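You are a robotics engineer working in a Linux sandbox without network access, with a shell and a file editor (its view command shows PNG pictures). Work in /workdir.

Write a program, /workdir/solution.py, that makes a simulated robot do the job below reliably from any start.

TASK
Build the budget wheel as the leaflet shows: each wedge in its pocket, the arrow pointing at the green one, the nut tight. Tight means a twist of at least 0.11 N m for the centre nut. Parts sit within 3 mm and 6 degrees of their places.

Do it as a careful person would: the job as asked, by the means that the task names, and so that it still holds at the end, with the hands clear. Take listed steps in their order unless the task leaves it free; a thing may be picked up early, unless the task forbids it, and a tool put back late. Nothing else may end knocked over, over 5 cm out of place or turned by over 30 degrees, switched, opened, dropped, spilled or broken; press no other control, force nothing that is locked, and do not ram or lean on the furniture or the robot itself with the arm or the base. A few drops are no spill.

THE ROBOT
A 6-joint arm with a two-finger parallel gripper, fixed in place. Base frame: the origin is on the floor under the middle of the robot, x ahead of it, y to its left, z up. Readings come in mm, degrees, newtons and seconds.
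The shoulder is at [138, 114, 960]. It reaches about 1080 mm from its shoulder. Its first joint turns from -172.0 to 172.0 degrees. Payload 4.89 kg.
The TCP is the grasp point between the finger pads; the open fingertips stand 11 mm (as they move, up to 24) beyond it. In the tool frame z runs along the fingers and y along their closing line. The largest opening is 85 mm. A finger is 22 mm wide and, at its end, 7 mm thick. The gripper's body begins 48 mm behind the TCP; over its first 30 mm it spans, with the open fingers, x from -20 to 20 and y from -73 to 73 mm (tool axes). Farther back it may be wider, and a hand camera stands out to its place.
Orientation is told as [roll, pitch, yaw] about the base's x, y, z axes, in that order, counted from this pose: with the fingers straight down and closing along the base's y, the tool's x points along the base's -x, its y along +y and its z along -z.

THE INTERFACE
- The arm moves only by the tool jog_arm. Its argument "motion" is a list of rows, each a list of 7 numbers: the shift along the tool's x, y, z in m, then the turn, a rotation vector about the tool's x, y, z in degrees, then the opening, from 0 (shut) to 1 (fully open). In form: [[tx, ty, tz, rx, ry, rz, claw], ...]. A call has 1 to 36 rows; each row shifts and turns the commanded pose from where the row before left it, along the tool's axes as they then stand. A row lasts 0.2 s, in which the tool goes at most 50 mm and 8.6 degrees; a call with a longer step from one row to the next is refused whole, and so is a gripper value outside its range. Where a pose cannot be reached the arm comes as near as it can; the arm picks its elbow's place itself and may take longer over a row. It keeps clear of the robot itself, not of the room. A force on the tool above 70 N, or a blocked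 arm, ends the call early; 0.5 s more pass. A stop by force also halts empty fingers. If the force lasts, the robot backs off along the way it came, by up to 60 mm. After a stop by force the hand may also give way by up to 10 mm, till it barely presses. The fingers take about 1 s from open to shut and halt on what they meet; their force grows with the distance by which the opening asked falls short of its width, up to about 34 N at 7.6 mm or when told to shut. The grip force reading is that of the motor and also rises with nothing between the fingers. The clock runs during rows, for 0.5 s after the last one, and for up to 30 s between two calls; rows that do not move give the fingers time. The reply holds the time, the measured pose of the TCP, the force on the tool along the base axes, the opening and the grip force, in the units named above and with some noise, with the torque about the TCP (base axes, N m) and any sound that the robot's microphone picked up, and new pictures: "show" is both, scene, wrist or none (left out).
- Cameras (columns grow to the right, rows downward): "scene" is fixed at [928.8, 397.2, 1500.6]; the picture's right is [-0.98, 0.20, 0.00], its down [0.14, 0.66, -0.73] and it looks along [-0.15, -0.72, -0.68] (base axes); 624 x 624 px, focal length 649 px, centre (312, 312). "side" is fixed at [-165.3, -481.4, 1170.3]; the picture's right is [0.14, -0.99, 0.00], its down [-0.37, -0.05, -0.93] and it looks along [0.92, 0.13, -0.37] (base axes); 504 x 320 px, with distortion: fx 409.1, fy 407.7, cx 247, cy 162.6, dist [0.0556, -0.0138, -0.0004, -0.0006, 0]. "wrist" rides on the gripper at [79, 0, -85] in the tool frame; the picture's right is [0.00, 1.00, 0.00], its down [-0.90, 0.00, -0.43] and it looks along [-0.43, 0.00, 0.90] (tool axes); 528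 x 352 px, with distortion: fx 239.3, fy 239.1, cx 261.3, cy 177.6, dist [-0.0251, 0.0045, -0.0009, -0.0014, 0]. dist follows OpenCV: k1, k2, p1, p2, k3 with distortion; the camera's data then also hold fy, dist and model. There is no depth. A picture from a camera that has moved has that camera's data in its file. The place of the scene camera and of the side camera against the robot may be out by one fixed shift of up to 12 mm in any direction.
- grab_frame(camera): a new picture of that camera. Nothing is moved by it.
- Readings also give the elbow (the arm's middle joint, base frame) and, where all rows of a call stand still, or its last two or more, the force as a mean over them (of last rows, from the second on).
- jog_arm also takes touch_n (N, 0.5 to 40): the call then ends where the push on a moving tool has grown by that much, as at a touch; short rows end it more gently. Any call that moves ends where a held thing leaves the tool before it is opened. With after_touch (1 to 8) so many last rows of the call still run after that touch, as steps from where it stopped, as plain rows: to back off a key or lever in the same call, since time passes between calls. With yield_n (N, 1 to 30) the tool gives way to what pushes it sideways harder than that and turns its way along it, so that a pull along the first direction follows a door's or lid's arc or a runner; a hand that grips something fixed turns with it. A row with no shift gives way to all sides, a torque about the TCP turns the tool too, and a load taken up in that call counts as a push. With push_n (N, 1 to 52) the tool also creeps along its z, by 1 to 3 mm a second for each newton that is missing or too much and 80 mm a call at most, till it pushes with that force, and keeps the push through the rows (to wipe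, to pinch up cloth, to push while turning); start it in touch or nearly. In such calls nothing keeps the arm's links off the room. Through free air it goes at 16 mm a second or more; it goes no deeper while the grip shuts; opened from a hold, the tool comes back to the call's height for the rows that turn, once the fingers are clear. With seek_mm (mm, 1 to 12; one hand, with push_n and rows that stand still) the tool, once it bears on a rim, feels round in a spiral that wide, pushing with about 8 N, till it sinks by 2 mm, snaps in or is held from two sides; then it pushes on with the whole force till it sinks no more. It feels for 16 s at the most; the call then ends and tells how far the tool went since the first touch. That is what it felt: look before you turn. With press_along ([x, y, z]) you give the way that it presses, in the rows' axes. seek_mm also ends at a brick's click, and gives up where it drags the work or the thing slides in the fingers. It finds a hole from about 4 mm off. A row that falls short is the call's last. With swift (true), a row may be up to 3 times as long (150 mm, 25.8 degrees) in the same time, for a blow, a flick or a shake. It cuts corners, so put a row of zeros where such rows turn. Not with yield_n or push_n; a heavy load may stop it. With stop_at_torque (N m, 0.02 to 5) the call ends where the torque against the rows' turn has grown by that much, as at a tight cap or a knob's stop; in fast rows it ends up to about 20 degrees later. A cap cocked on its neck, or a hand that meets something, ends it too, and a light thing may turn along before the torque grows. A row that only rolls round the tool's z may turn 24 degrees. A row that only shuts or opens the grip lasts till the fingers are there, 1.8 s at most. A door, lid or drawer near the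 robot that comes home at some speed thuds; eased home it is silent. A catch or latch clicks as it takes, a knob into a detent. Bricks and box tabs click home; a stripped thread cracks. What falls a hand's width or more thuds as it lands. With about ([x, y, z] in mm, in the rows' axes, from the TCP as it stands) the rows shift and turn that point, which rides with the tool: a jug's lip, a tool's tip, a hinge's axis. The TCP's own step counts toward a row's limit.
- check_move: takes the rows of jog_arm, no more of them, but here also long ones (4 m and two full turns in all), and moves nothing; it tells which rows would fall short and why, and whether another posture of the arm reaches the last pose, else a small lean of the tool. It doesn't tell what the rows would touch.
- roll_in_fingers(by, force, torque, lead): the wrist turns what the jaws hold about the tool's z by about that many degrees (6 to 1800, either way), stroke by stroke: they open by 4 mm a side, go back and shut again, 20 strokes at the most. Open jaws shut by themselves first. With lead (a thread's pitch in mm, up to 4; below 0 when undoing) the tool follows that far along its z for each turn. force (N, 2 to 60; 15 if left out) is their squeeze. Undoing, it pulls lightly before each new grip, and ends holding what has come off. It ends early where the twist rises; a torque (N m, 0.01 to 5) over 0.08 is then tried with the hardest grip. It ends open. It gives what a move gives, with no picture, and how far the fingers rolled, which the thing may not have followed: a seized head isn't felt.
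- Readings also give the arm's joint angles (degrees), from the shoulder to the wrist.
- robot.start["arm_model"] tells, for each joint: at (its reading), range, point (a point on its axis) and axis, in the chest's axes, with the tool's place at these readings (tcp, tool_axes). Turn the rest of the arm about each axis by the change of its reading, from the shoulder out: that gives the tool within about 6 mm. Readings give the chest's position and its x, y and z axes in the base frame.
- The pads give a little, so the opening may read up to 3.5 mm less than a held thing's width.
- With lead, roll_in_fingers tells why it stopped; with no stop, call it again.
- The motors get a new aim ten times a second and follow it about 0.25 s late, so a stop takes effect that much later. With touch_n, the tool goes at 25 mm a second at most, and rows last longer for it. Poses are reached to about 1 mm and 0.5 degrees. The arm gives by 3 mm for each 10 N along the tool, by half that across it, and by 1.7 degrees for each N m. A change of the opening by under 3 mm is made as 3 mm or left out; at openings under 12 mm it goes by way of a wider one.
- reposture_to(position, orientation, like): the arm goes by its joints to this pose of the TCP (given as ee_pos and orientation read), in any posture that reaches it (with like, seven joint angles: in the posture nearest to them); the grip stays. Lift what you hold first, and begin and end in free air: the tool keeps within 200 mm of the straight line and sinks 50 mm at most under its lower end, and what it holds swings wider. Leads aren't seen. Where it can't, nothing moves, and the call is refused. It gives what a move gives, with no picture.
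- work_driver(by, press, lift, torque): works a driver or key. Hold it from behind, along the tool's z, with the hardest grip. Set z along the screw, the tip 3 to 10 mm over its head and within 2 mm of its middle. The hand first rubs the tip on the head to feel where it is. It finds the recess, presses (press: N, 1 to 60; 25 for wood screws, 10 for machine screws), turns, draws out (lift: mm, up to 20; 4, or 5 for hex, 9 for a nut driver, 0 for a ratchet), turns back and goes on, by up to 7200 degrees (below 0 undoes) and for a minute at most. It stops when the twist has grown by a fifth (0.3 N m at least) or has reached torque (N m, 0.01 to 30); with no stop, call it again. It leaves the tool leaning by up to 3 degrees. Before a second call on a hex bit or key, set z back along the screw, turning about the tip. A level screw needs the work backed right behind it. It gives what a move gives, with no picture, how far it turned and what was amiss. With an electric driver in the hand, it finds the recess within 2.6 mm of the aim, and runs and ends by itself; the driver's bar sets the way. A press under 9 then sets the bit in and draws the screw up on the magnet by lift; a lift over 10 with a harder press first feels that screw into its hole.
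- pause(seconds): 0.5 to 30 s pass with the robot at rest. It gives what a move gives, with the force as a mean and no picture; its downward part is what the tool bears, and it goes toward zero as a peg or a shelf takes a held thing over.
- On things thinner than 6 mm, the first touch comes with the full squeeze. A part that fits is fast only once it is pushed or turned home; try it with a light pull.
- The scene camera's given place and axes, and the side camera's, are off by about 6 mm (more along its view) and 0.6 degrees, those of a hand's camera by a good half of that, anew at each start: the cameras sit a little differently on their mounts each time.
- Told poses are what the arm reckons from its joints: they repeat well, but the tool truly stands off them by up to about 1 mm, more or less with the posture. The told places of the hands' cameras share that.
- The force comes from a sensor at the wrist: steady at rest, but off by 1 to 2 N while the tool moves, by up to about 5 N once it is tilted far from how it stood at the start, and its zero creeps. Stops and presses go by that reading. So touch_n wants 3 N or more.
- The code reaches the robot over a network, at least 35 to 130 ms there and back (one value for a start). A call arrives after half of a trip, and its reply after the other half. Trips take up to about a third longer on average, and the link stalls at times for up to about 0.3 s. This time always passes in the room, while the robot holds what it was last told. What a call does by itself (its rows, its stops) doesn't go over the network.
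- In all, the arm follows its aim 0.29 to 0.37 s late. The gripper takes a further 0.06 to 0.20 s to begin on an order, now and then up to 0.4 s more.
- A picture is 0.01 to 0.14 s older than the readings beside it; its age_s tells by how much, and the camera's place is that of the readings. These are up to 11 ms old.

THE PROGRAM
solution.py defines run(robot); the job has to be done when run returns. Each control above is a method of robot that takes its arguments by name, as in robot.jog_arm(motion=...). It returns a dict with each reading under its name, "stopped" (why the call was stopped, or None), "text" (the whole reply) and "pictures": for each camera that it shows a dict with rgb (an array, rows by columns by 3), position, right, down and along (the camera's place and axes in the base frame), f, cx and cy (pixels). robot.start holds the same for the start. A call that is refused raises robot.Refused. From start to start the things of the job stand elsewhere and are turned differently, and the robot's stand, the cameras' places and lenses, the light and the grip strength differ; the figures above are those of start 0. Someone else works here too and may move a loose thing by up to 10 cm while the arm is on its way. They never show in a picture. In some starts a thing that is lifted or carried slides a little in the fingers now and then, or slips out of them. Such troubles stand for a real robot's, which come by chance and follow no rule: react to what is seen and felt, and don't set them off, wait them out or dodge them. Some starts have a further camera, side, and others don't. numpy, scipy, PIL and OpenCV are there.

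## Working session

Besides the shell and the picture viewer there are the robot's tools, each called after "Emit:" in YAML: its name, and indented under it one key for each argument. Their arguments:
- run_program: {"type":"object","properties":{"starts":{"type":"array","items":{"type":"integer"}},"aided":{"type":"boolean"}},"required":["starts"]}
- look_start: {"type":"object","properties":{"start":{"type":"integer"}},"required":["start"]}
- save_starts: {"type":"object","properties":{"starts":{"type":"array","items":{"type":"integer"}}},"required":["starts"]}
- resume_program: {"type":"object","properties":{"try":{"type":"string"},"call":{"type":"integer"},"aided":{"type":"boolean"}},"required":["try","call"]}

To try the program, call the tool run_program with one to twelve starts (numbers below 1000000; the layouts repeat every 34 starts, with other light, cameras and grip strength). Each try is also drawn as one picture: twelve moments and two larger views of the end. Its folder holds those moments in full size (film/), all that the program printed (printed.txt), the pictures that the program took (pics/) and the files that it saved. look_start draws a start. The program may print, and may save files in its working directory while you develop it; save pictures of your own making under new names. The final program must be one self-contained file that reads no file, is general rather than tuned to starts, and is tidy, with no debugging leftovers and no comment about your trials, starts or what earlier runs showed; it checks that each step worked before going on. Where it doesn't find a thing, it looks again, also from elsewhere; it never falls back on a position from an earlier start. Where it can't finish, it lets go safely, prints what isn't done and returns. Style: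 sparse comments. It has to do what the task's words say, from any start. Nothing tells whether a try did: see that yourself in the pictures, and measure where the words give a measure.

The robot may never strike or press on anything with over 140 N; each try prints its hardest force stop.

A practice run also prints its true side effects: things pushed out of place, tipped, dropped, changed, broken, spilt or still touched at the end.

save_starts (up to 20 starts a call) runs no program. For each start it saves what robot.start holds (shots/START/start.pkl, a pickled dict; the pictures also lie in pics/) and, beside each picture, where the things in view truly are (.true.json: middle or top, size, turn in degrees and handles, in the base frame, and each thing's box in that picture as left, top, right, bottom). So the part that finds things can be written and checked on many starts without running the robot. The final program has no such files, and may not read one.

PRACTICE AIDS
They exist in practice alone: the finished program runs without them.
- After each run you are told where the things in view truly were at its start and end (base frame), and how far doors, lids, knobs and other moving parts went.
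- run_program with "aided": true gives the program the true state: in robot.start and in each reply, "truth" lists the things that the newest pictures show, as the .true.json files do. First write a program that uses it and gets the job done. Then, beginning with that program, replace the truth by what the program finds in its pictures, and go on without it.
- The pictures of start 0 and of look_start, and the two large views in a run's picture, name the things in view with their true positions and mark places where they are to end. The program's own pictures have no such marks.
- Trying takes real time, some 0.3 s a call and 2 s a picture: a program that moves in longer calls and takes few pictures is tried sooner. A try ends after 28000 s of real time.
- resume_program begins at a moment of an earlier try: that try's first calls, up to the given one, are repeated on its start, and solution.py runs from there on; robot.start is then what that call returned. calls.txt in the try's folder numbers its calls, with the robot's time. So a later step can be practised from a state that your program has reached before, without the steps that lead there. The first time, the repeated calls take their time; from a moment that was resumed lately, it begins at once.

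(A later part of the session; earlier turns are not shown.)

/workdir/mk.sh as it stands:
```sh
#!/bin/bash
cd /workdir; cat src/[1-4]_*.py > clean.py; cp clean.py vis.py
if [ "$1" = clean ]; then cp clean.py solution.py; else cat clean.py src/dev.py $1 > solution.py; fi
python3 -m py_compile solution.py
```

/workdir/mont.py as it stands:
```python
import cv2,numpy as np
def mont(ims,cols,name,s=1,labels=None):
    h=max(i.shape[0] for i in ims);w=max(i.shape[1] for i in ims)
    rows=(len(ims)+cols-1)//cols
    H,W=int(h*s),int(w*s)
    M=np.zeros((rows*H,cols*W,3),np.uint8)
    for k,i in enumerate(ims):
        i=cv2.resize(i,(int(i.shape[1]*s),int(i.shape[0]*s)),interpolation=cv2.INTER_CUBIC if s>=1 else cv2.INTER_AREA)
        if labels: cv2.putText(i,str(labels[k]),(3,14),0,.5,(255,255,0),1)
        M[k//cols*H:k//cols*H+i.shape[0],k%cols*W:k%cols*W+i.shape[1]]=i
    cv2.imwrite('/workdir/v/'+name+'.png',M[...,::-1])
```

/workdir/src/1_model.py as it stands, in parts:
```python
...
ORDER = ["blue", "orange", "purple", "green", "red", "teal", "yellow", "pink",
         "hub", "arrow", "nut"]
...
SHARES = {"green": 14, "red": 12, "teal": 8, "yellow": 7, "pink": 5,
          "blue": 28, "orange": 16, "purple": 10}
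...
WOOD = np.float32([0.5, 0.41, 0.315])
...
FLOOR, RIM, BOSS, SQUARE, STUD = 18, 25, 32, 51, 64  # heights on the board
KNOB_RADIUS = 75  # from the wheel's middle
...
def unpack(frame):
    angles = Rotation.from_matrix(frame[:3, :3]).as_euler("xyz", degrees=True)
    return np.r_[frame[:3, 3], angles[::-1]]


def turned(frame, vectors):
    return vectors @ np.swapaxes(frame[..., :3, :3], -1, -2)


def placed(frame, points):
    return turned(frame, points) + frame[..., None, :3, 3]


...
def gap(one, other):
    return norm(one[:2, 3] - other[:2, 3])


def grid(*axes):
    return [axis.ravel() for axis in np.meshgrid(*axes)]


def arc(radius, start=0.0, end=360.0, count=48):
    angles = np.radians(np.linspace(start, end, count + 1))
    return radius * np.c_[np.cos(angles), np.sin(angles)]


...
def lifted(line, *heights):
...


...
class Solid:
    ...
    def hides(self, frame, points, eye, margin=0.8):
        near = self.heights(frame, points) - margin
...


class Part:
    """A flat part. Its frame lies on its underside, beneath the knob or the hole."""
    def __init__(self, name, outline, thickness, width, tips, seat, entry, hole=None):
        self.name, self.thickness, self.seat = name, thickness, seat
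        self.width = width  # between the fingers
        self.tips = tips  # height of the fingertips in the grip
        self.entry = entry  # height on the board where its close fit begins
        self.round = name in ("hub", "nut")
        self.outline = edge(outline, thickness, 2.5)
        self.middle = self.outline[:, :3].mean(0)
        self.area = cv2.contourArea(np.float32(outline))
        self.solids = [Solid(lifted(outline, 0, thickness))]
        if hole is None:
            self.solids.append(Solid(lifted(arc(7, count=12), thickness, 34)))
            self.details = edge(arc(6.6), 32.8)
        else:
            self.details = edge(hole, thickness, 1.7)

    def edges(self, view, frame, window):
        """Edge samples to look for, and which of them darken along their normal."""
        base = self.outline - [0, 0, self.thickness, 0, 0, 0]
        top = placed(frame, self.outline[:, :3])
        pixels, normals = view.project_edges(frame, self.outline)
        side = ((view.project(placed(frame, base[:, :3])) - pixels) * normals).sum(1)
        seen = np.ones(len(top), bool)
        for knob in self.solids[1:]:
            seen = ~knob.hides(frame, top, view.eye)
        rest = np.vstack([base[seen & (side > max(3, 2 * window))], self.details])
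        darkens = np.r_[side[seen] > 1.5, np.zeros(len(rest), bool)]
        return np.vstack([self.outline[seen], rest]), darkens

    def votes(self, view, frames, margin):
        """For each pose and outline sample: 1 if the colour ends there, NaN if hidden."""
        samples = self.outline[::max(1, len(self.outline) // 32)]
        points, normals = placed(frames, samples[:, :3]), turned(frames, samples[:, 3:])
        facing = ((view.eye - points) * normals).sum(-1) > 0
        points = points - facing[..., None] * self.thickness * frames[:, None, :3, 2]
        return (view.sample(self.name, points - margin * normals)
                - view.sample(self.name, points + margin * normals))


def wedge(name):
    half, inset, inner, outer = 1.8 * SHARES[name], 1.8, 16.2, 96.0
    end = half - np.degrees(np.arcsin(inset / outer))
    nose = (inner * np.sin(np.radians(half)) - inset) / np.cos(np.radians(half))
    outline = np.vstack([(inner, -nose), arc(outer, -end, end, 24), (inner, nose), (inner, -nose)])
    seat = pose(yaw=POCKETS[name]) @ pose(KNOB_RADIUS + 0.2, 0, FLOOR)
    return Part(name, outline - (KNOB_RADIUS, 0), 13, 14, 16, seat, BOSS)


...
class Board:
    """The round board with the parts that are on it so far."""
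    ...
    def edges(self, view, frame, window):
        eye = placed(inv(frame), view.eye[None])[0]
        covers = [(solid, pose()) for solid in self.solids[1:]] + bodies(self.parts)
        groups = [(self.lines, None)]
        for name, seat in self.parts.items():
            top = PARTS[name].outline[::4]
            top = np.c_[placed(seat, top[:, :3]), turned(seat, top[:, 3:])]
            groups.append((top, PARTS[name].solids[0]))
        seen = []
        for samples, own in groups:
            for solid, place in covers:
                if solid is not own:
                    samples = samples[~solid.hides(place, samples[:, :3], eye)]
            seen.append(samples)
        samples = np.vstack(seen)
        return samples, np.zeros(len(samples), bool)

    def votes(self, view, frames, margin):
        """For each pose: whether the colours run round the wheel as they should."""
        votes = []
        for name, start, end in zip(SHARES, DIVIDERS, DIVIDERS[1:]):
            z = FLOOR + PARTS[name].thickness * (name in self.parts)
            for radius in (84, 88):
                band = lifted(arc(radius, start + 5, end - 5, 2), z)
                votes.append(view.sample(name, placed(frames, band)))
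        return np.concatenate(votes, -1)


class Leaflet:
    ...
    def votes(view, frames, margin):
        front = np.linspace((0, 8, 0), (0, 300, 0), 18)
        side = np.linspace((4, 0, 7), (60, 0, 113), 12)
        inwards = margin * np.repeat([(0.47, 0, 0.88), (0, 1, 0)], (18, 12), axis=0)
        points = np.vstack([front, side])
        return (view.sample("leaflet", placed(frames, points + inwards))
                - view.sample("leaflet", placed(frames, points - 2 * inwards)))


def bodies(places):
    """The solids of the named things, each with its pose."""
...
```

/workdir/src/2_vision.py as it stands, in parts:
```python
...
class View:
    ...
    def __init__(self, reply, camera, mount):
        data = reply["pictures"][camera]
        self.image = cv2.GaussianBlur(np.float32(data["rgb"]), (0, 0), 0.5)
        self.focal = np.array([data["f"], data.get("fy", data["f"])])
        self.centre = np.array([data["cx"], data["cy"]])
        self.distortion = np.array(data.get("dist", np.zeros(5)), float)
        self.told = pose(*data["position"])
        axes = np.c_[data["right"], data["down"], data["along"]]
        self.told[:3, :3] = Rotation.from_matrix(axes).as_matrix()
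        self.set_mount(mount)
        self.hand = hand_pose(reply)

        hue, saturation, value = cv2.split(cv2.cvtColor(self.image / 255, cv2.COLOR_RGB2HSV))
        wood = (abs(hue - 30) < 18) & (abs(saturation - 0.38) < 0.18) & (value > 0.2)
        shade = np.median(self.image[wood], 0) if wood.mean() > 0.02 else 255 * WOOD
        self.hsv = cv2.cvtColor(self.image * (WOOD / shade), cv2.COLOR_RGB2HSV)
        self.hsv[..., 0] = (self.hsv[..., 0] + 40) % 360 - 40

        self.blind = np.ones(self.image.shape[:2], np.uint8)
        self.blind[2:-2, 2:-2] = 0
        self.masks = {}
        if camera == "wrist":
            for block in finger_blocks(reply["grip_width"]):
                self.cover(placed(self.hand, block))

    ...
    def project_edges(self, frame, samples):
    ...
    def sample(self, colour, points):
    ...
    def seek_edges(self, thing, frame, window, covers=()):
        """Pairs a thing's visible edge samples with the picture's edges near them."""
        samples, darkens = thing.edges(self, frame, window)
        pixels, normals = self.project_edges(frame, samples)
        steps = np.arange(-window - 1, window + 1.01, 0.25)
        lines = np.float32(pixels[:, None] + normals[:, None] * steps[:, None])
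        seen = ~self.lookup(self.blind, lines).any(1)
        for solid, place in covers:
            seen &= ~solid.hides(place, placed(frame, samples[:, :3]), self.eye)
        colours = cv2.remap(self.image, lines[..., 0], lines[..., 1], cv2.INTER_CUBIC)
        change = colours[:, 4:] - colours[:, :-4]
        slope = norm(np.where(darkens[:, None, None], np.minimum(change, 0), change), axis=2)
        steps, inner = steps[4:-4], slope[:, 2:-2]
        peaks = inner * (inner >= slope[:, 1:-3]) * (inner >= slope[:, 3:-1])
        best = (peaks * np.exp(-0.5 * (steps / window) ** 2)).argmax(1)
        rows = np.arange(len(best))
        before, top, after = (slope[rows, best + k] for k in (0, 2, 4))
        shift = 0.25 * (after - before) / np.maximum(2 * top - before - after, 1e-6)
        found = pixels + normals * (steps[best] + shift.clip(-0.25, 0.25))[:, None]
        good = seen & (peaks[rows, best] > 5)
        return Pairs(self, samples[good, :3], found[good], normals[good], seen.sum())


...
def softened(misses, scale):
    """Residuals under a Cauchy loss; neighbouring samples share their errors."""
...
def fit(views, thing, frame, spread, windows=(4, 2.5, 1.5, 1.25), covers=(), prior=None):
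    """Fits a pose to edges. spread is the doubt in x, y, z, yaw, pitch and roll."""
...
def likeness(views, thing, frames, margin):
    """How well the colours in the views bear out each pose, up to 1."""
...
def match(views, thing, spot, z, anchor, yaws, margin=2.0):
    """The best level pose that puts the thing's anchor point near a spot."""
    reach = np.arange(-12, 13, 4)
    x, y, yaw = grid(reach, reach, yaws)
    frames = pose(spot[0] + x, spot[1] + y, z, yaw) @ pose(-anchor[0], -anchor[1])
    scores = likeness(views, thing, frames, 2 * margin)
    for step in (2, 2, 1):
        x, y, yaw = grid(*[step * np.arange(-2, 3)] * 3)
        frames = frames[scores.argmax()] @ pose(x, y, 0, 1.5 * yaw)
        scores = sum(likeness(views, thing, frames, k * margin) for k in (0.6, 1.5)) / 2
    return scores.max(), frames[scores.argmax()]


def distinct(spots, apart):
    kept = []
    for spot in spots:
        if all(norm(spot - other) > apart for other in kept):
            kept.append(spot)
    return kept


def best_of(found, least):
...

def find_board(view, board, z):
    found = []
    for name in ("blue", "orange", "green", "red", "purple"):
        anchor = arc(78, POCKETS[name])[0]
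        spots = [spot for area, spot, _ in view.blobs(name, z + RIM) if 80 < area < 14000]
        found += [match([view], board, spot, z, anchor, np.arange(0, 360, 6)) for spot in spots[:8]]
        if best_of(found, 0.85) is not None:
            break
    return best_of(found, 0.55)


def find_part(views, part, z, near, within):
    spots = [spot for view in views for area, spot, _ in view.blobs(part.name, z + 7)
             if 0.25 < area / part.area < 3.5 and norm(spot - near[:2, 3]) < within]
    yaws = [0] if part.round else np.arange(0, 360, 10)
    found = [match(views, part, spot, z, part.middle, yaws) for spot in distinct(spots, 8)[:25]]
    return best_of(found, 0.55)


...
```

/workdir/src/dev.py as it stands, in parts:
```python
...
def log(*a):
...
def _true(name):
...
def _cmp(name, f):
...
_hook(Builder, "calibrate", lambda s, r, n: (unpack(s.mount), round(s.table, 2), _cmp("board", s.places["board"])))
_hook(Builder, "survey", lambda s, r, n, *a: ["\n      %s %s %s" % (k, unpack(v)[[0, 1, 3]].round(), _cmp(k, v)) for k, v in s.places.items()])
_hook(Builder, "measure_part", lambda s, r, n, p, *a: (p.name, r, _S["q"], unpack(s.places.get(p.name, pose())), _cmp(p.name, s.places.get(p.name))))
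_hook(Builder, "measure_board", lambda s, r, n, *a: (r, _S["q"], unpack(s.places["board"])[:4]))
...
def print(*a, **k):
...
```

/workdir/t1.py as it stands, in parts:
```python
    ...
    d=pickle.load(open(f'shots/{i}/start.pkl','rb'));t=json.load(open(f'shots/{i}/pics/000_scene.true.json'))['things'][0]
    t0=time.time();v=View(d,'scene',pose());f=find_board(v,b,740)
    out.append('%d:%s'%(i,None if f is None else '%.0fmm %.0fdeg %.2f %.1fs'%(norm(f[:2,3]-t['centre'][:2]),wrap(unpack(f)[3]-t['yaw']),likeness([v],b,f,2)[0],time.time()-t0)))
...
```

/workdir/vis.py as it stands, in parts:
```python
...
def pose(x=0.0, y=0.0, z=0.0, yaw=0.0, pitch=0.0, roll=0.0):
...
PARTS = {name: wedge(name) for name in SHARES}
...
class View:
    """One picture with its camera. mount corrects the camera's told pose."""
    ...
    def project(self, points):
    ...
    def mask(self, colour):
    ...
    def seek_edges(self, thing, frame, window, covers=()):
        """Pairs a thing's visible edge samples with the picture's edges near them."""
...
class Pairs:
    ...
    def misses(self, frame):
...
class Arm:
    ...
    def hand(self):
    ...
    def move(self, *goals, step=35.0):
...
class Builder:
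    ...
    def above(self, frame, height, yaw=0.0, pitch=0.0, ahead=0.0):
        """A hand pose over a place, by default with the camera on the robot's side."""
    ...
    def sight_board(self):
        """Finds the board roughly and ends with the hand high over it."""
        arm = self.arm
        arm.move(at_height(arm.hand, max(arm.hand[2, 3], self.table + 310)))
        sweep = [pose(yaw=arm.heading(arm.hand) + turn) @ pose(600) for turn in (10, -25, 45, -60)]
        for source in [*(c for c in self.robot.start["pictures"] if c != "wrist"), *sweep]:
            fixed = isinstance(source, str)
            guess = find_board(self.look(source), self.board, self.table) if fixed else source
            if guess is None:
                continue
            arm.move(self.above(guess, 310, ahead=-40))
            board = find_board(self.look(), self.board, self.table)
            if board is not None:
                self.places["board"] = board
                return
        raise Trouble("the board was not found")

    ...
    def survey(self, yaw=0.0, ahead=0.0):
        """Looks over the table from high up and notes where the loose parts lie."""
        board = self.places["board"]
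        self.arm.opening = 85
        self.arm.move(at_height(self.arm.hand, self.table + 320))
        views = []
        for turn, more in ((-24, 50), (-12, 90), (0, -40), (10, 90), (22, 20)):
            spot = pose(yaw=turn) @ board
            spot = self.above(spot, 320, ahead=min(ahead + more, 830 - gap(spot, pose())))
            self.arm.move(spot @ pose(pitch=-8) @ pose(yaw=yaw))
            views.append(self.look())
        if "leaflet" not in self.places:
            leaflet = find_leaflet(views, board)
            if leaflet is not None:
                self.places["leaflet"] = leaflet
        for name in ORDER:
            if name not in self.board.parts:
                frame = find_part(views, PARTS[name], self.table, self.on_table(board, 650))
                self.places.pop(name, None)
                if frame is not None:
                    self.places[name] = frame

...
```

Emit:
run_program:
  starts: [0]
  aided: true

```text
start 0: the program ran to its end; ended at 66 s after 43 calls; force stops 0; side effects: none; picture: runs/006_start0/film.png
truly, at the start (base frame, mm): round budget board middle [654.0, -285.0, 772.0], turned -123.0 degrees; blue wedge middle [575.0, -704.0, 757.0], turned -137.0 degrees; orange wedge middle [882.0, -187.0, 757.0], turned 40.0 degrees; purple wedge middle [496.0, -392.0, 757.0], turned 25.0 degrees; green wedge middle [457.0, -582.0, 757.0], turned -23.0 degrees; red wedge middle [878.0, -21.0, 757.0], turned 160.0 degrees; teal wedge middle [602.0, -570.0, 757.0], turned 54.0 degrees; yellow wedge middle [796.0, -100.0, 757.0], turned -37.0 degrees; pink wedge middle [377.0, -480.0, 757.0], turned 167.0 degrees; hub disc middle [988.0, -58.0, 745.0], turned 53.0 degrees; pointer arrow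 middle [597.0, -477.0, 745.0], turned -138.0 degrees; centre nut middle [678.0, -599.0, 748.0], turned -38.0 degrees
truly, at the end (base frame, mm): round budget board middle [654.0, -285.0, 772.0], turned -123.0 degrees; blue wedge middle [575.0, -704.0, 757.0], turned -137.0 degrees; orange wedge middle [882.0, -187.0, 757.0], turned 40.0 degrees; purple wedge middle [496.0, -392.0, 757.0], turned 25.0 degrees; green wedge middle [457.0, -582.0, 757.0], turned -23.0 degrees; red wedge middle [878.0, -21.0, 757.0], turned 160.0 degrees; teal wedge middle [602.0, -570.0, 757.0], turned 54.0 degrees; yellow wedge middle [796.0, -100.0, 757.0], turned -37.0 degrees; pink wedge middle [377.0, -480.0, 757.0], turned 167.0 degrees; hub disc middle [988.0, -58.0, 745.0], turned 53.0 degrees; pointer arrow middle [597.0, -477.0, 745.0], turned -138.0 degrees; centre nut middle [678.0, -599.0, 748.0], turned -38.0 degrees
truly, parts that move: third window handle turns from 0 (shut) to 90 (open) degrees: 0 at the start, 0 to 0 on the way, 0 at the end
CRASH
```

```bash
cd /workdir; cut -c1-170 $(ls -d runs/* | tail -1)/out.txt | head -70
```

```text
[32 p15] calibrate [-1.92  5.64 -3.33 -0.13  0.37 -0.28] 740.53 vs true [ 0.2  0.3  0.5 -0.1] tilt 0
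[43 p20] Traceback (most recent call last):
  File "solution.py", line 983, in run
    try: globals().get("_main", _run)(_Robot(robot))
         ~~~~~~~~~~~~~~~~~~~~~~~~~~~~^^^^^^^^^^^^^^^
  File "solution.py", line 909, in run
    Builder(robot).build()
    ~~~~~~~~~~~~~~~~~~~~^^
  File "solution.py", line 902, in build
    self.survey()
    ~~~~~~~~~~~^^
  File "solution.py", line 956, in g
    try: r = f(self, *a, **k)
             ~^^^^^^^^^^^^^^^
  File "solution.py", line 723, in survey
    frame = find_part(views, PARTS[name], self.table, self.on_table(board, 650))
TypeError: find_part() missing 1 required positional argument: 'within'

[43 p20] END 66.4
```

```bash
cd /workdir; cat > lab.py <<'EOF'
import numpy as np
PAL=dict(leaflet=(200,200,200),hub=(255,255,255),arrow=(90,90,90),nut=(160,120,0),green=(0,255,0),red=(255,0,0),teal=(0,255,255),yellow=(255,255,0),pink=(255,150,200),blue=(0,0,255),orange=(255,128,0),purple=(160,0,255))
def labels(v):
    im=np.zeros(v.image.shape,np.uint8)
    for k,c in PAL.items(): im[v.mask(k)==1]=c
    im[v.blind>0]=(40,0,40)
    return im
EOF
python3 -c "
from vis import *;from lab import *;from mont import *;import pickle,json
ims=[]
for i in (8,1,25):
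    d=pickle.load(open(f'shots/{i}/start.pkl','rb'));x,y=json.load(open(f'shots/{i}/pics/000_scene.true.json'))['things'][0]['box'][:2]
    v=View(d,'scene',pose());ims+=[a[y-5:y+90,x-5:x+125] for a in (v.image.astype(np.uint8),labels(v))]
mont(ims[::2]+ims[1::2],3,'a',3)
L=pickle.load(open('runs/006_start0/log.pkl','rb'))[0]
vs=[View(r,'wrist',s['mount']) for s,r in L[-5:]]
mont([v.image.astype(np.uint8) for v in vs]+[labels(v) for v in vs],5,'b',.72)
"
```

```text
(no output)
```

View /workdir/v/a.png

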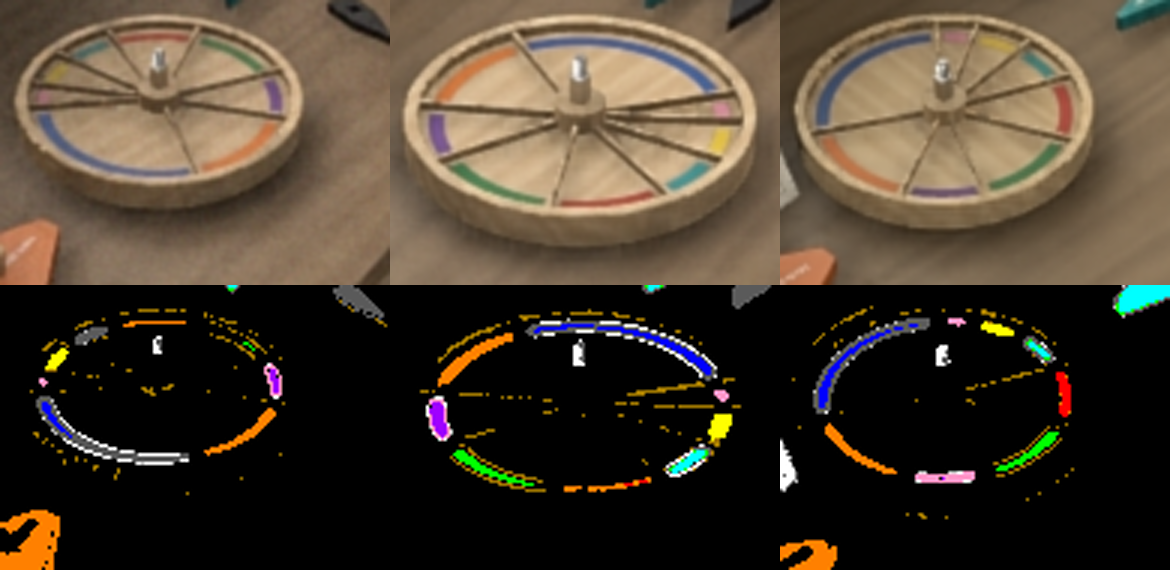

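View /workdir/v/b.png

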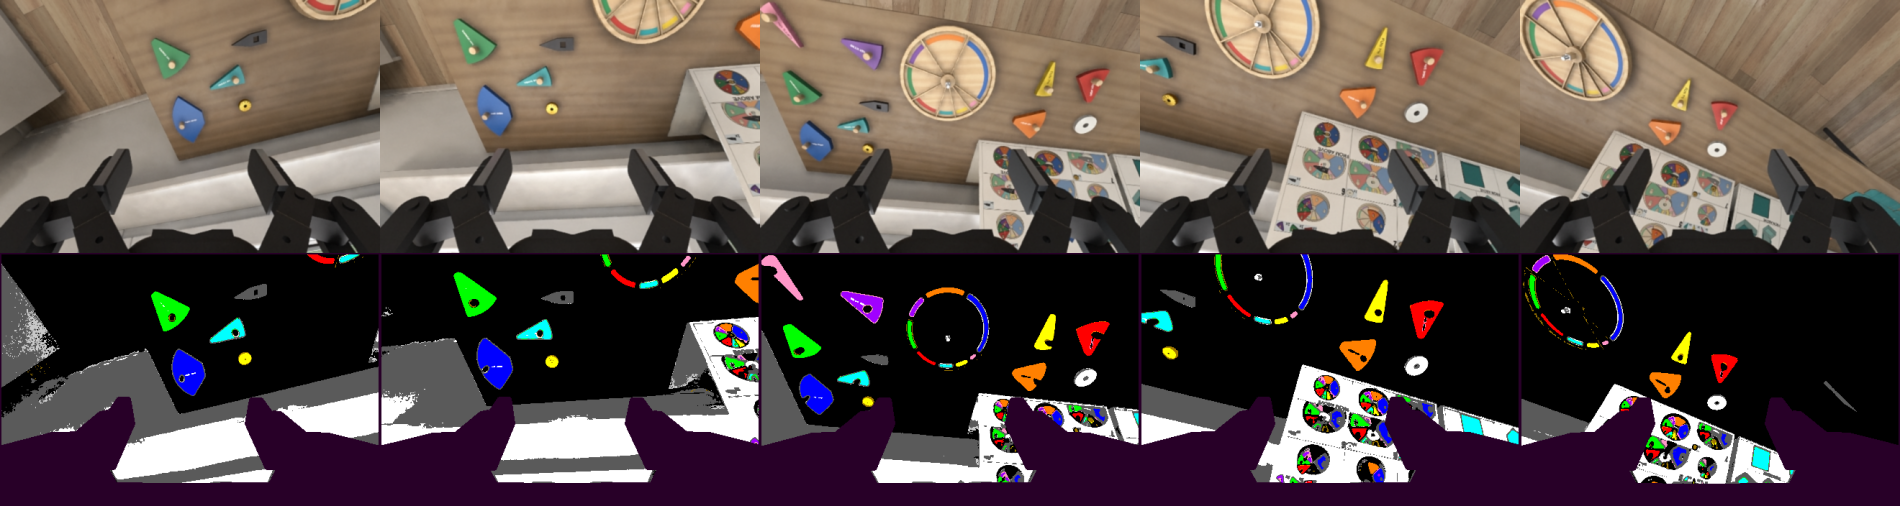

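```bash
cd /workdir; cat > ed.py <<'EOF'
def sub(f,a,b,n=1):
    f='/workdir/src/'+{1:'1_model',2:'2_vision',3:'3_arm',4:'4_job'}.get(f,f)+'.py';s=open(f).read()
    assert s.count(a)>=1,('missing',a)
    assert n==0 or s.count(a)==n,('count',s.count(a),a)
    open(f,'w').write(s.replace(a,b))
def span(f,a,b,new):
    f='/workdir/src/'+{1:'1_model',2:'2_vision',3:'3_arm',4:'4_job'}.get(f,f)+'.py';s=open(f).read()
    i=s.index(a);j=s.index(b,i+1) if b else len(s)
    open(f,'w').write(s[:i]+new+s[j:])
EOF
python3 - <<'EOF'
from ed import *
span(1,"            for radius in (84, 88):","        return np.concatenate(votes, -1)",'''            band, rim = (placed(frames, lifted(arc(radius, start + 6, end - 6, 3), z))
                         for radius in (86, 99 + margin))
            votes.append(view.sample(name, band) - np.nan_to_num(view.sample(name, rim)))
''')
span(2,"    scores = likeness(views, thing, frames, 2 * margin)","def distinct",'''    frame = frames[likeness(views, thing, frames, 2 * margin).argmax()]
    for step in (2, 2, 1):
        x, y, yaw = grid(*[step * np.arange(-2, 3)] * 3)
        frames = frame @ pose(x, y, 0, 1.5 * yaw)
        scores = sum(likeness(views, thing, frames, k * margin) for k in (0.6, 1.5)) / 2
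        x, y, yaw = np.average([x, y, yaw], 1, np.exp(40 * scores))
        frame = frame @ pose(x, y, 0, 1.5 * yaw)
    return scores.max(), frame


''')
sub(2,"def find_board(view, board, z):","def find_board(view, board, z, least=0.55):")
sub(2,'''            break
    return best_of(found, 0.55)''','''            break
    return best_of(found, least)''')
sub(2,"def find_part(views, part, z, near, within):","def find_part(views, part, z, allowed):")
sub(2,"norm(spot - near[:2, 3]) < within]","allowed(spot)]")
sub(4,"self.board, self.table) if fixed else source","self.board, self.table, 0.25) if fixed else source")
sub(4,"arm.move(self.above(guess, 310, ahead=-40))","arm.move(self.above(guess, 310, ahead=min(-40, 760 - gap(guess, pose()))))")
sub(4,"((-24, 50), (-12, 90), (0, -40), (10, 90), (22, 20))","((-24, -70), (-12, 50), (0, -70), (9, 50), (22, -10))")
EOF
./mk.sh; sed -i 's/find_board(v,b,740)$/find_board(v,b,740,.25)/; /^L=pickle/,$d' t1.py; python3 t1.py
```

```text
['0:5mm -1deg 1.00 0.2s', '1:8mm -1deg 0.72 0.9s', '2:26mm 0deg 0.72 0.8s', '3:9mm -0deg 1.00 0.2s', '4:17mm 0deg 1.00 0.2s', '5:15mm 0deg 1.00 0.2s', '6:5mm 0deg 0.78 0.9s', '7:23mm 0deg 1.00 0.2s', '8:6mm 1deg 0.50 0.8s', '9:6mm 1deg 0.97 0.4s', '10:19mm -1deg 1.00 0.2s', '11:10mm 0deg 1.00 0.2s', '12:20mm 0deg 1.00 0.4s', '13:7mm 0deg 1.00 0.4s', '14:5mm -0deg 1.00 0.2s', '15:20mm 0deg 0.97 0.2s', '16:47mm -0deg 0.84 0.6s', '17:12mm -0deg 1.00 0.4s', '18:19mm -0deg 0.91 0.4s', '19:7mm 0deg 1.00 0.2s', '20:8mm -1deg 0.72 0.8s', '21:35mm 0deg 0.97 0.4s', '22:19mm -0deg 1.00 0.2s', '23:13mm -0deg 1.00 0.2s', '24:15mm 0deg 1.00 0.2s', '25:28mm -2deg 0.66 0.9s', '26:16mm 0deg 1.00 0.4s', '27:4mm 0deg 1.00 0.2s', '28:13mm -1deg 0.75 0.9s', '29:17mm -1deg 0.78 0.9s', '30:21mm -1deg 0.81 0.9s', '31:4mm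 0deg 1.00 0.2s', '32:7mm -0deg 1.00 0.2s', '33:34mm 0deg 1.00 0.2s']
```

Emit:
run_program:
  starts: [0]
  aided: true

```text
start 0: the program ran to its end; ended at 80 s after 47 calls; force stops 0; side effects: none; picture: runs/007_start0/film.png
truly, at the start (base frame, mm): round budget board middle [654.0, -285.0, 772.0], turned -123.0 degrees; blue wedge middle [575.0, -704.0, 757.0], turned -137.0 degrees; orange wedge middle [882.0, -187.0, 757.0], turned 40.0 degrees; purple wedge middle [496.0, -392.0, 757.0], turned 25.0 degrees; green wedge middle [457.0, -582.0, 757.0], turned -23.0 degrees; red wedge middle [878.0, -21.0, 757.0], turned 160.0 degrees; teal wedge middle [602.0, -570.0, 757.0], turned 54.0 degrees; yellow wedge middle [796.0, -100.0, 757.0], turned -37.0 degrees; pink wedge middle [377.0, -480.0, 757.0], turned 167.0 degrees; hub disc middle [988.0, -58.0, 745.0], turned 53.0 degrees; pointer arrow middle [597.0, -477.0, 745.0], turned -138.0 degrees; centre nut middle [678.0, -599.0, 748.0], turned -38.0 degrees
truly, at the end (base frame, mm): round budget board middle [654.0, -285.0, 772.0], turned -123.0 degrees; blue wedge middle [675.0, -232.0, 775.0], turned 68.0 degrees; orange wedge middle [882.0, -187.0, 757.0], turned 40.0 degrees; purple wedge middle [496.0, -392.0, 757.0], turned 25.0 degrees; green wedge middle [457.0, -582.0, 757.0], turned -23.0 degrees; red wedge middle [878.0, -21.0, 757.0], turned 160.0 degrees; teal wedge middle [602.0, -570.0, 757.0], turned 54.0 degrees; yellow wedge middle [796.0, -100.0, 757.0], turned -37.0 degrees; pink wedge middle [377.0, -480.0, 757.0], turned 167.0 degrees; hub disc middle [988.0, -58.0, 745.0], turned 53.0 degrees; pointer arrow middle [597.0, -477.0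, 745.0], turned -138.0 degrees; centre nut middle [678.0, -599.0, 748.0], turned -38.0 degrees; wheel leaflet middle [1070.0, -243.0, 873.0], turned -135.0 degrees
```

```bash
cd /workdir; cut -c1-170 $(ls -d runs/* | tail -1)/out.txt | tr -s ' ' | head -60
```

```text
[16 p7] calibrate [-1.62 5.69 -3.58 -0.14 0.28 -0.29] 740.79 vs true [ 0.2 0.3 0.8 -0.2] tilt 0
[27 p12] survey 
 board [ 654. -285. -123.] vs true [ 0.2 0.3 0.8 -0.2] tilt 0 
 leaflet [ 935. -249. -45.] vs true [ 4.9 110.3 0.8 -0. ] tilt 0 
 blue [ 561. -720. -137.] vs true [2.2 1.7 0.8 0.5] tilt 0 
 orange [ 896. -176. 40.] vs true [-0.8 -0.5 0.8 -0.3] tilt 0 
 purple [ 513. -385. 25.] vs true [-0.3 -0.9 0.8 -0.2] tilt 0 
 green [ 474. -591. -23.] vs true [ 0.3 -1.5 0.8 0. ] tilt 0 
 red [861. -16. 160.] vs true [-1.5 0.8 0.8 -0.3] tilt 0 
 teal [ 613. -556. 54.] vs true [-1.1 -0.8 0.8 -0.4] tilt 0 
 yellow [ 812. -113. -38.] vs true [ 1.3 -0.7 0.8 -1.1] tilt 0 
 pink [ 357. -476. 167.] vs true [ 1.3 0.3 0.8 -0.4] tilt 0 
 hub [990. -59. -2.] vs true [ 0.1 -2.2 0.8 -55.5] tilt 0 
 arrow [ 610. -466. -138.] vs true [-2.6 0.6 0.8 -0. ] tilt 0 
 nut [ 679. -602. 2.] vs true [ 3. -1.6 0.8 39.6] tilt 0
[29 p13] measure_part blue True 0.98 [ 560.9 -718.48 740.35 -136.96 -0. 0.01] vs true [1.2 1. 0.3 0. ] tilt 0
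[31 p14] measure_part blue True 0.97 [ 560.67 -718.28 740.73 -136.88 0. 0.01] vs true [1.2 0.7 0.7 0.1] tilt 0
[34 p14] pick blue [ -0.84 0. -41.16 -59.78 -0.03 -0.13] 14.0 33.8 t 56.4
[36 p15] measure_held True 0.94 [ -1.39 0.04 -40.81 -59.54 0.42 -0.12] vs true [-0.9 -0.5 0.8 -0.3] tilt 0
[36 p15] measure_board True 1.0 [ 654.15 -285.45 740.83 -123.11]
[38 p16] measure_held True 0.73 [ -2.62 -0.21 -40.22 -60.05 0.02 0.12] vs true [-1.3 -1.9 1.8 -0.8] tilt 0
[38 p16] measure_board True 0.98 [ 653.96 -285.37 740.87 -123.14]
[42 p16] rise 16.96 [ 0.22 -0.1 16.96 -0.11 -0.14 -0.03] [-0.2, 1.1, -0.3]
[43 p16] rise 0.67 [ 0.15 -0.66 0.67 -0.01 -0. -0.07] [0.2, 0.5, 1.6]
[47 p17] measure_board True 0.98 [ 654.07 -285.04 740.93 -123.12]
[47 p17] PRINT blue seat [-0.17 -1.53 2.79 -0.18 -1.18 0.32] 0.86
[47 p17] TROUBLE ['fit_part:blue', 'check_seat:blue'] it does not lie in its place
[47 p17] PRINT Not done: it does not lie in its place
[47 p17] END 80.2
```

```bash
cd /workdir; cat > ov.py <<'EOF'
from vis import *
from mont import mont
from lab import labels
import pickle,glob
np.set_printoptions(precision=2,suppress=True,linewidth=200)
def load(n): return pickle.load(open(glob.glob('/workdir/runs/%03d_*/log.pkl'%n)[0],'rb'))[0]
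def V(L,i): return View(L[i][1],'wrist',L[i][0]['mount'])
def over(v,items,s=4,crop=None,win=1.25):
    im=cv2.resize(v.image.clip(0,255).astype(np.uint8),None,fx=s,fy=s,interpolation=cv2.INTER_CUBIC)
    allu=[]
    for th,f in items:
        p=v.seek_edges(th,f,win);m=p.misses(f);U=v.project(placed(f,p.points));allu.append(U)
        for u,e,n in zip(U,m,p.normals):
            a=(u+.5)*s-.5
            cv2.circle(im,tuple(np.int32(a.round())),1,(0,255,0) if abs(e)<.4 else (255,0,0),-1)
            cv2.line(im,tuple(np.int32(a.round())),tuple(np.int32((a-n*e*s*4).round())),(255,255,255),1)
    if crop:
        c=v.project(placed(items[0][1],items[0][0].middle[None]))[0];x,y=np.int32((c-np.array(crop)/2).clip(0)*s)
        im=im[y:y+crop[1]*s,x:x+crop[0]*s]
    return im
EOF
python3 -c "
from ov import *
L=load(7);p=PARTS['blue'];ims=[]
for i in (15,16):
    v=V(L,i);ims.append(over(v,[(p,v.hand@L[16][0]['held'])],3,(300,260)))
v=V(L,17);f=L[17][0]['places']['board']@p.seat;ims.append(over(v,[(p,f)],3,(300,260)))
v=V(L,14);ims.append(over(v,[(p,L[15][0]['places']['blue'])],3,(300,260)))
mont(ims,2,'a')
"
```

```text
(no output)
```

View /workdir/v/a.png

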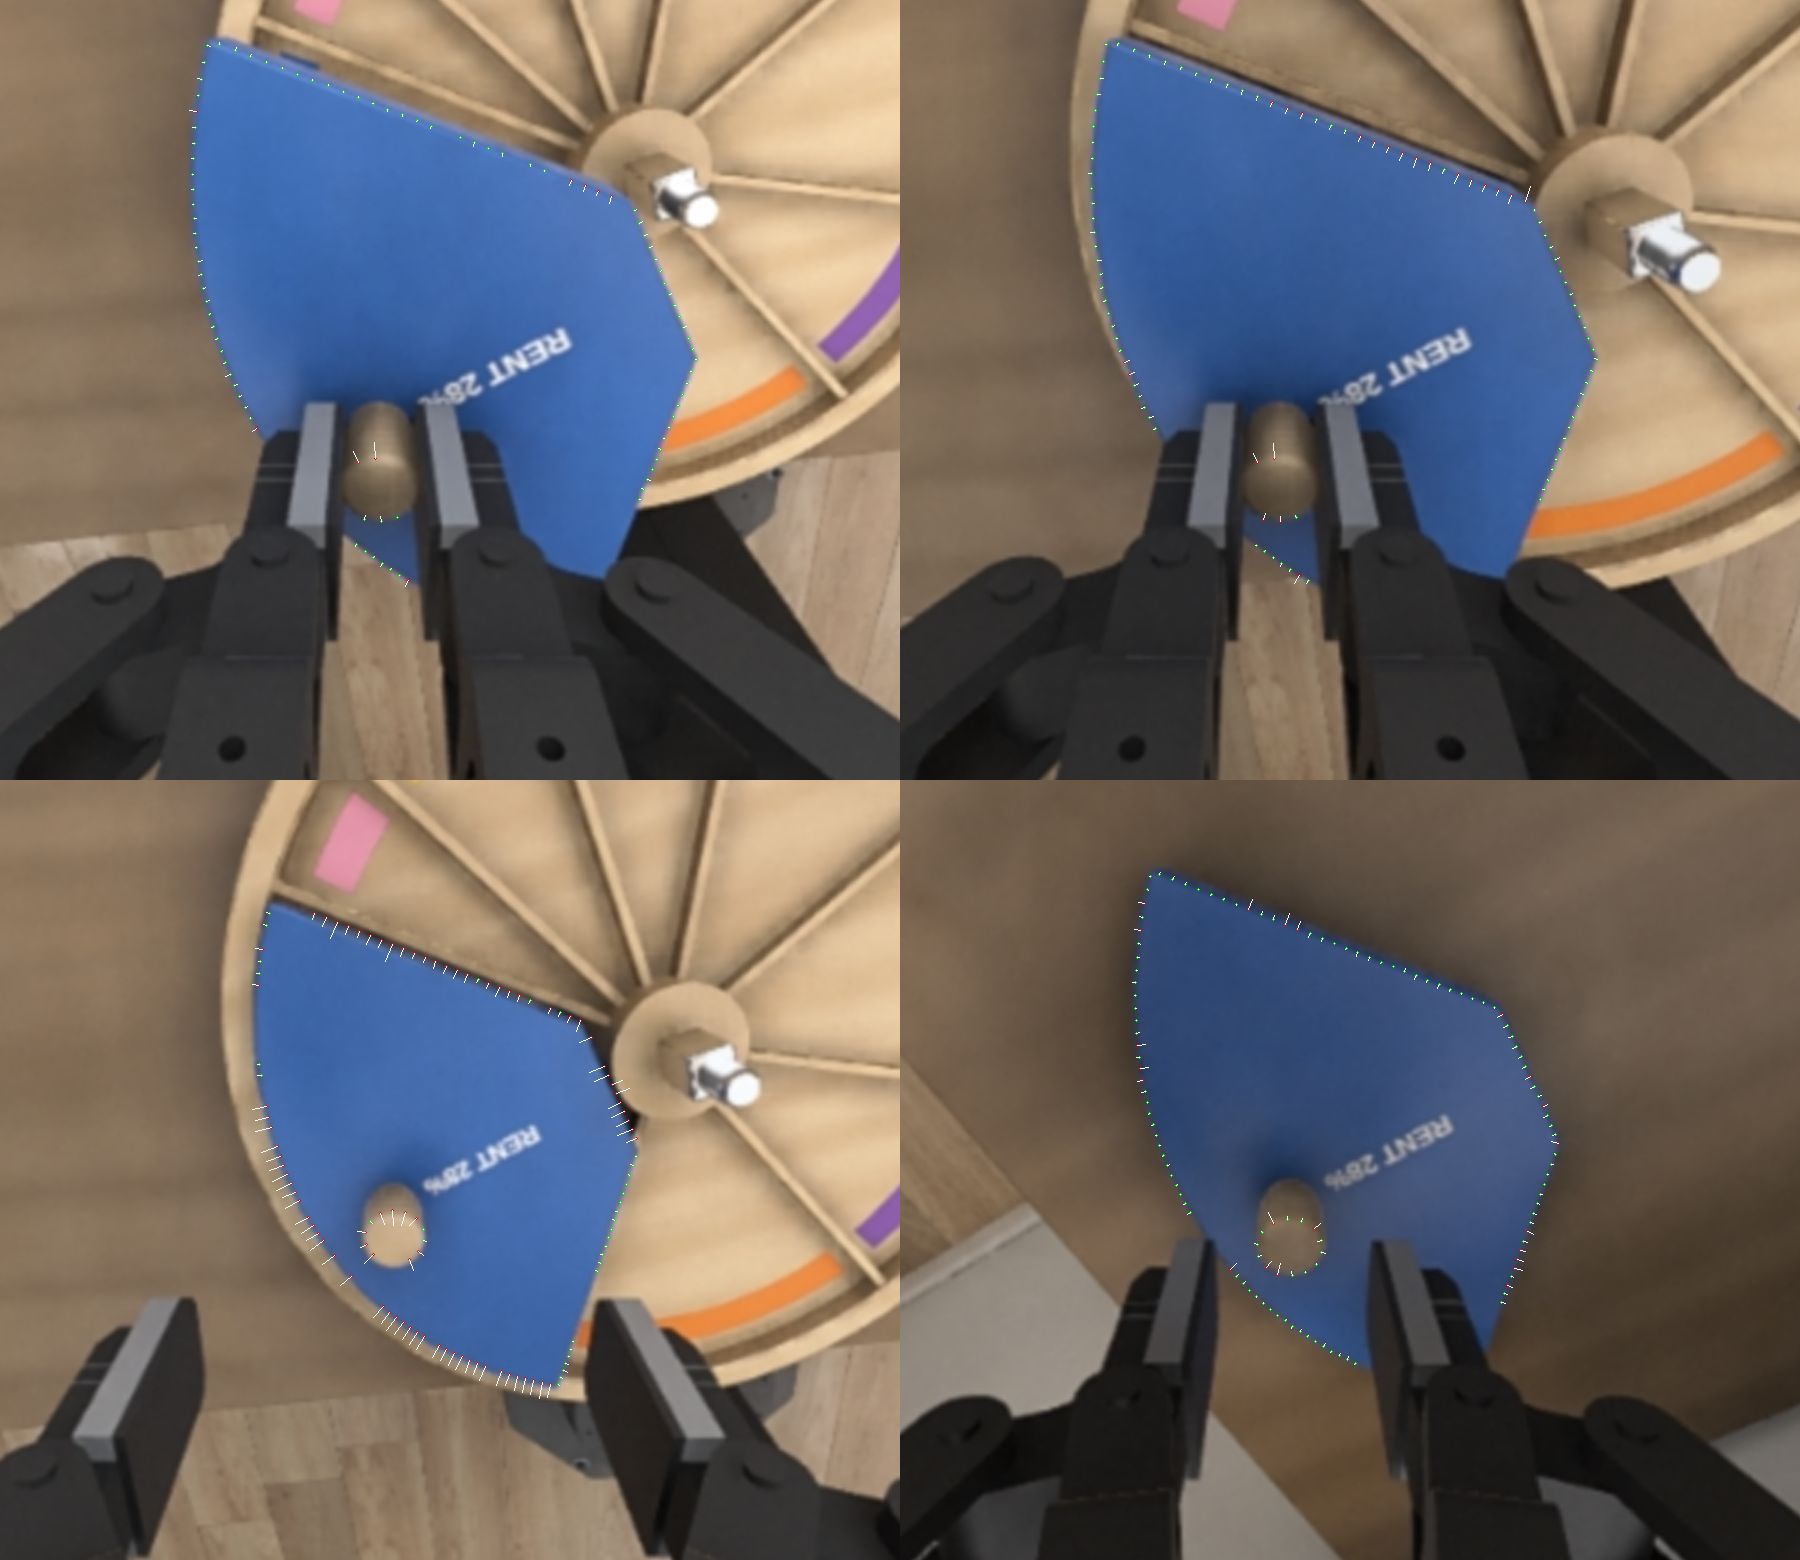

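```bash
cd /workdir; python3 - <<'EOF'
from ed import *
span(1,'''    def edges(self, view, frame, window):
        """Edge samples''','''    def votes''','''    def edges(self, view, frame, window):
        """Edge samples to look for, and how much mere shading counts at each."""
        base = self.outline - [0, 0, self.thickness, 0, 0, 0]
        pixels, normals = view.project_edges(frame, self.outline)
        side = ((view.project(placed(frame, base[:, :3])) - pixels) * normals).sum(1)
        samples = np.vstack([self.outline[(side < 0.7) | (side > max(3, 2 * window))],
                             base[side > 3]])
        for knob in self.solids[1:]:
            samples = samples[~knob.hides(frame, placed(frame, samples[:, :3]), view.eye)]
        samples = np.vstack([samples, self.details])
        return samples, np.full(len(samples), 0.15 if self.name in SHARES else 1.0)

''')
span(1,'''        eye = placed(inv(frame), view.eye[None])[0]
        covers = [(solid, pose())''','''    def votes''','''        eye = placed(inv(frame), view.eye[None])[0]
        covers = [(solid, pose()) for solid in self.solids[1:]] + bodies(self.parts)
        groups = [(np.c_[self.lines, np.ones(len(self.lines))], [])]
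        for name, seat in self.parts.items():
            lines, shading = PARTS[name].edges(view, frame @ seat, window)
            lines = np.c_[placed(seat, lines[:, :3]), turned(seat, lines[:, 3:]), shading]
            groups.append((lines[lines[:, 2] > RIM][::3], PARTS[name].solids))
        seen = []
        for samples, own in groups:
            for solid, place in covers:
                if solid not in own:
                    samples = samples[~solid.hides(place, samples[:, :3], eye)]
            seen.append(samples)
        samples = np.vstack(seen)
        return samples[:, :6], samples[:, 6]

''')
sub(1,'''        points = np.vstack([front, side])
        return (view.sample("leaflet", placed(frames, points + inwards))
                - view.sample("leaflet", placed(frames, points - 2 * inwards)))''','''        points = np.vstack([front, side])
        beyond = placed(frames, np.linspace((6, -20, 0), (6, -120, 0), len(points)))
        return (view.sample("leaflet", placed(frames, points + inwards))
                - view.sample("leaflet", placed(frames, points - 2 * inwards))
                - np.nan_to_num(view.sample("leaflet", beyond)))''')
sub(2,"samples, darkens = thing","samples, shading = thing")
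sub(2,"        slope = norm(np.where(darkens[:, None, None], np.minimum(change, 0), change), axis=2)\n",
'''        shaded = (change @ self.wood)[..., None] * self.wood
        slope = norm(change - (1 - shading[:, None, None]) * shaded, axis=2)
''')
sub(2,"        self.hsv = cv2.cvtColor(self.image * (WOOD","        self.wood = shade / norm(shade)\n        self.hsv = cv2.cvtColor(self.image * (WOOD")
sub(2,"(peaks[rows, best] > 5)","(peaks[rows, best] > 2 + 3 * shading)")
EOF
./mk.sh; cat > g5.py <<'EOF'
from ov import *
def mk(name,inset,inner,outer,th):
    half=1.8*SHARES[name]
    end = half - np.degrees(np.arcsin(inset / outer))
    nose = (inner * np.sin(np.radians(half)) - inset) / np.cos(np.radians(half))
    outline = np.vstack([(inner, -nose), arc(outer, -end, end, 24), (inner, nose), (inner, -nose)])
    return Part(name, outline - (75, 0), th, 14, 16, pose(), BOSS)
L=pickle.load(open('runs/003_start0/log.pkl','rb'));m=pose(-2.0,5.45,-3.2,-.3,.4,-.3)
for n,i in zip('yellow red hub orange purple pink green blue teal'.split(),range(10,54,4)):
    if n=='hub':continue
    vs=[View(L[i+k][1],'wrist',m) for k in range(4)];p=PARTS[n]
    f=find_part(vs,p,740,lambda s:norm(s-vs[0].hand[:2,3])<60);f,q=fit(vs,p,f,(5,5,.01,10,.01,.01))
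    prs=[v.seek_edges(p,f,1.25) for v in vs];half=np.radians(1.8*SHARES[n])
    def res(x):
        R=[]
        for pr in prs:
            P=pr.points+[75,0,0];r=norm(P[:,:2],axis=1);knob=P[:,2]>20;isarc=(r>95.9)&~knob;nose=(P[:,0]<16.21);side=~(knob|isarc|nose)
            Q=pr.points.copy();Q[isarc,:2]+=x[3]*P[isarc,:2]/96;Q[nose,0]+=x[4];Q[side,:2]-=x[5]*np.c_[-np.sin(half)*np.ones(side.sum()),np.cos(half)*np.sign(P[side,1])]
            Q[(P[:,2]>5)&~knob,2]+=x[6];Q[knob,:2]*=1+x[7]/6.6;Q[knob,2]+=x[8];Q[knob,0]+=x[9]
            R.append(((pr.view.project(placed(f@pose(x[0],x[1],0,x[2]),Q))-pr.pixels)*pr.normals).sum(1))
        return np.r_[softened(np.concatenate(R),.4),x*.3,x[3]*30]
    x=least_squares(res,np.zeros(10)+.01).x
    print(n,round(q,2),'outer,inner,inset,th,kr,kz,kx',x[3:]+[96,16.2,1.8,13,6.6,32.8,75])
L=load(7);p=PARTS['blue']
for i in (15,16):
    v=V(L,i)
    for sp in ((2,1,.4,4,.5,.3),(3,1,3,4,3,.3)):
        f,q=fit([v],p,v.hand@L[15][0]['held'],sp);print(unpack(inv(v.hand)@f),q)
v=V(L,17);b,q=fit([v],Board(),L[17][0]['places']['board'],(3,3,.6,2,.08,.08));s=b@p.seat
f,q=fit([v],p,s,(2,2,1,3,1,1),covers=bodies({'board':b}));print(unpack(inv(s)@f),q)
EOF
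python3 g5.py
```

```text
yellow 0.96 outer,inner,inset,th,kr,kz,kx [96.   16.23  1.72 13.61  6.55 32.58 75.15]
red 0.86 outer,inner,inset,th,kr,kz,kx [96.   15.9   1.52 13.43  6.77 33.05 74.69]
orange 0.77 outer,inner,inset,th,kr,kz,kx [96.   15.38  1.44 13.25  6.73 32.71 74.44]
purple 0.97 outer,inner,inset,th,kr,kz,kx [96.   16.55  1.93 13.67  6.73 32.98 75.05]
pink 0.97 outer,inner,inset,th,kr,kz,kx [96.   16.32  1.78 13.41  6.77 32.65 74.71]
green 0.95 outer,inner,inset,th,kr,kz,kx [96.   16.77  2.12 13.98  6.7  33.26 75.15]
blue 0.78 outer,inner,inset,th,kr,kz,kx [96.   16.59  1.89 14.08  6.88 33.27 74.87]
teal 0.97 outer,inner,inset,th,kr,kz,kx [96.   16.32  1.78 13.1   6.77 32.62 74.97]
[ -1.5    0.02 -40.74 -59.38   0.14   0.09] 0.9558823529411766
[ -1.5    0.04 -40.99 -59.35   0.47   0.03] 0.9275362318840579
[ -1.36   0.07 -41.15 -59.53   0.18  -0.03] 0.9710144927536233
[ -1.48   0.02 -41.13 -59.63   0.34  -0.03] 0.9855072463768116
[ 0.49  0.68  0.1   0.29 -0.31  0.15] 0.9736842105263158
```

```bash
cd /workdir; python3 - <<'EOF'
from ed import *
sub(1,"(KNOB_RADIUS, 0), 13, 14, 16,","(KNOB_RADIUS, 0), 13.6, 14, 16,")
sub(1,"arc(6.6), 32.8","arc(6.7), 32.9")
sub('dev','''["\\n      %s %s %s" % (k, unpack(v)[[0, 1, 3]].round(), _cmp(k, v)) for k, v in s.places.items()]''','''["missing", [k for k in ORDER + ["leaflet"] if k not in s.places and k not in s.board.parts]] + ["%s %s" % (k, _cmp(k, v)) for k, v in s.places.items() if _true(k) and gap(_true(k)[0], v) > 5]''')
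EOF
./mk.sh
```

```text
(no output)
```

Emit:
run_program:
  starts: [0]
  aided: true

```text
start 0: the program ran to its end; ended at 137 s after 81 calls; force stops 0; side effects: none; picture: runs/008_start0/film.png
truly, at the start (base frame, mm): round budget board middle [654.0, -285.0, 772.0], turned -123.0 degrees; blue wedge middle [575.0, -704.0, 757.0], turned -137.0 degrees; orange wedge middle [882.0, -187.0, 757.0], turned 40.0 degrees; purple wedge middle [496.0, -392.0, 757.0], turned 25.0 degrees; green wedge middle [457.0, -582.0, 757.0], turned -23.0 degrees; red wedge middle [878.0, -21.0, 757.0], turned 160.0 degrees; teal wedge middle [602.0, -570.0, 757.0], turned 54.0 degrees; yellow wedge middle [796.0, -100.0, 757.0], turned -37.0 degrees; pink wedge middle [377.0, -480.0, 757.0], turned 167.0 degrees; hub disc middle [988.0, -58.0, 745.0], turned 53.0 degrees; pointer arrow middle [597.0, -477.0, 745.0], turned -138.0 degrees; centre nut middle [678.0, -599.0, 748.0], turned -38.0 degrees
truly, at the end (base frame, mm): round budget board middle [654.0, -338.0, 772.0], turned -123.0 degrees; blue wedge middle [676.0, -286.0, 775.0], turned 68.0 degrees; orange wedge middle [607.0, -307.0, 775.0], turned 147.0 degrees; purple wedge middle [496.0, -392.0, 757.0], turned 25.0 degrees; green wedge middle [457.0, -582.0, 757.0], turned -23.0 degrees; red wedge middle [878.0, -21.0, 757.0], turned 160.0 degrees; teal wedge middle [602.0, -570.0, 757.0], turned 54.0 degrees; yellow wedge middle [796.0, -100.0, 757.0], turned -37.0 degrees; pink wedge middle [377.0, -480.0, 757.0], turned 167.0 degrees; hub disc middle [988.0, -58.0, 745.0], turned 53.0 degrees; pointer arrow middle [597.0, -477.0, 745.0], turned -138.0 degrees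; centre nut middle [678.0, -599.0, 748.0], turned -38.0 degrees
truly, parts that move: third window handle turns from 0 (shut) to 90 (open) degrees: 0 at the start, 0 to 0 on the way, 0 at the end
```

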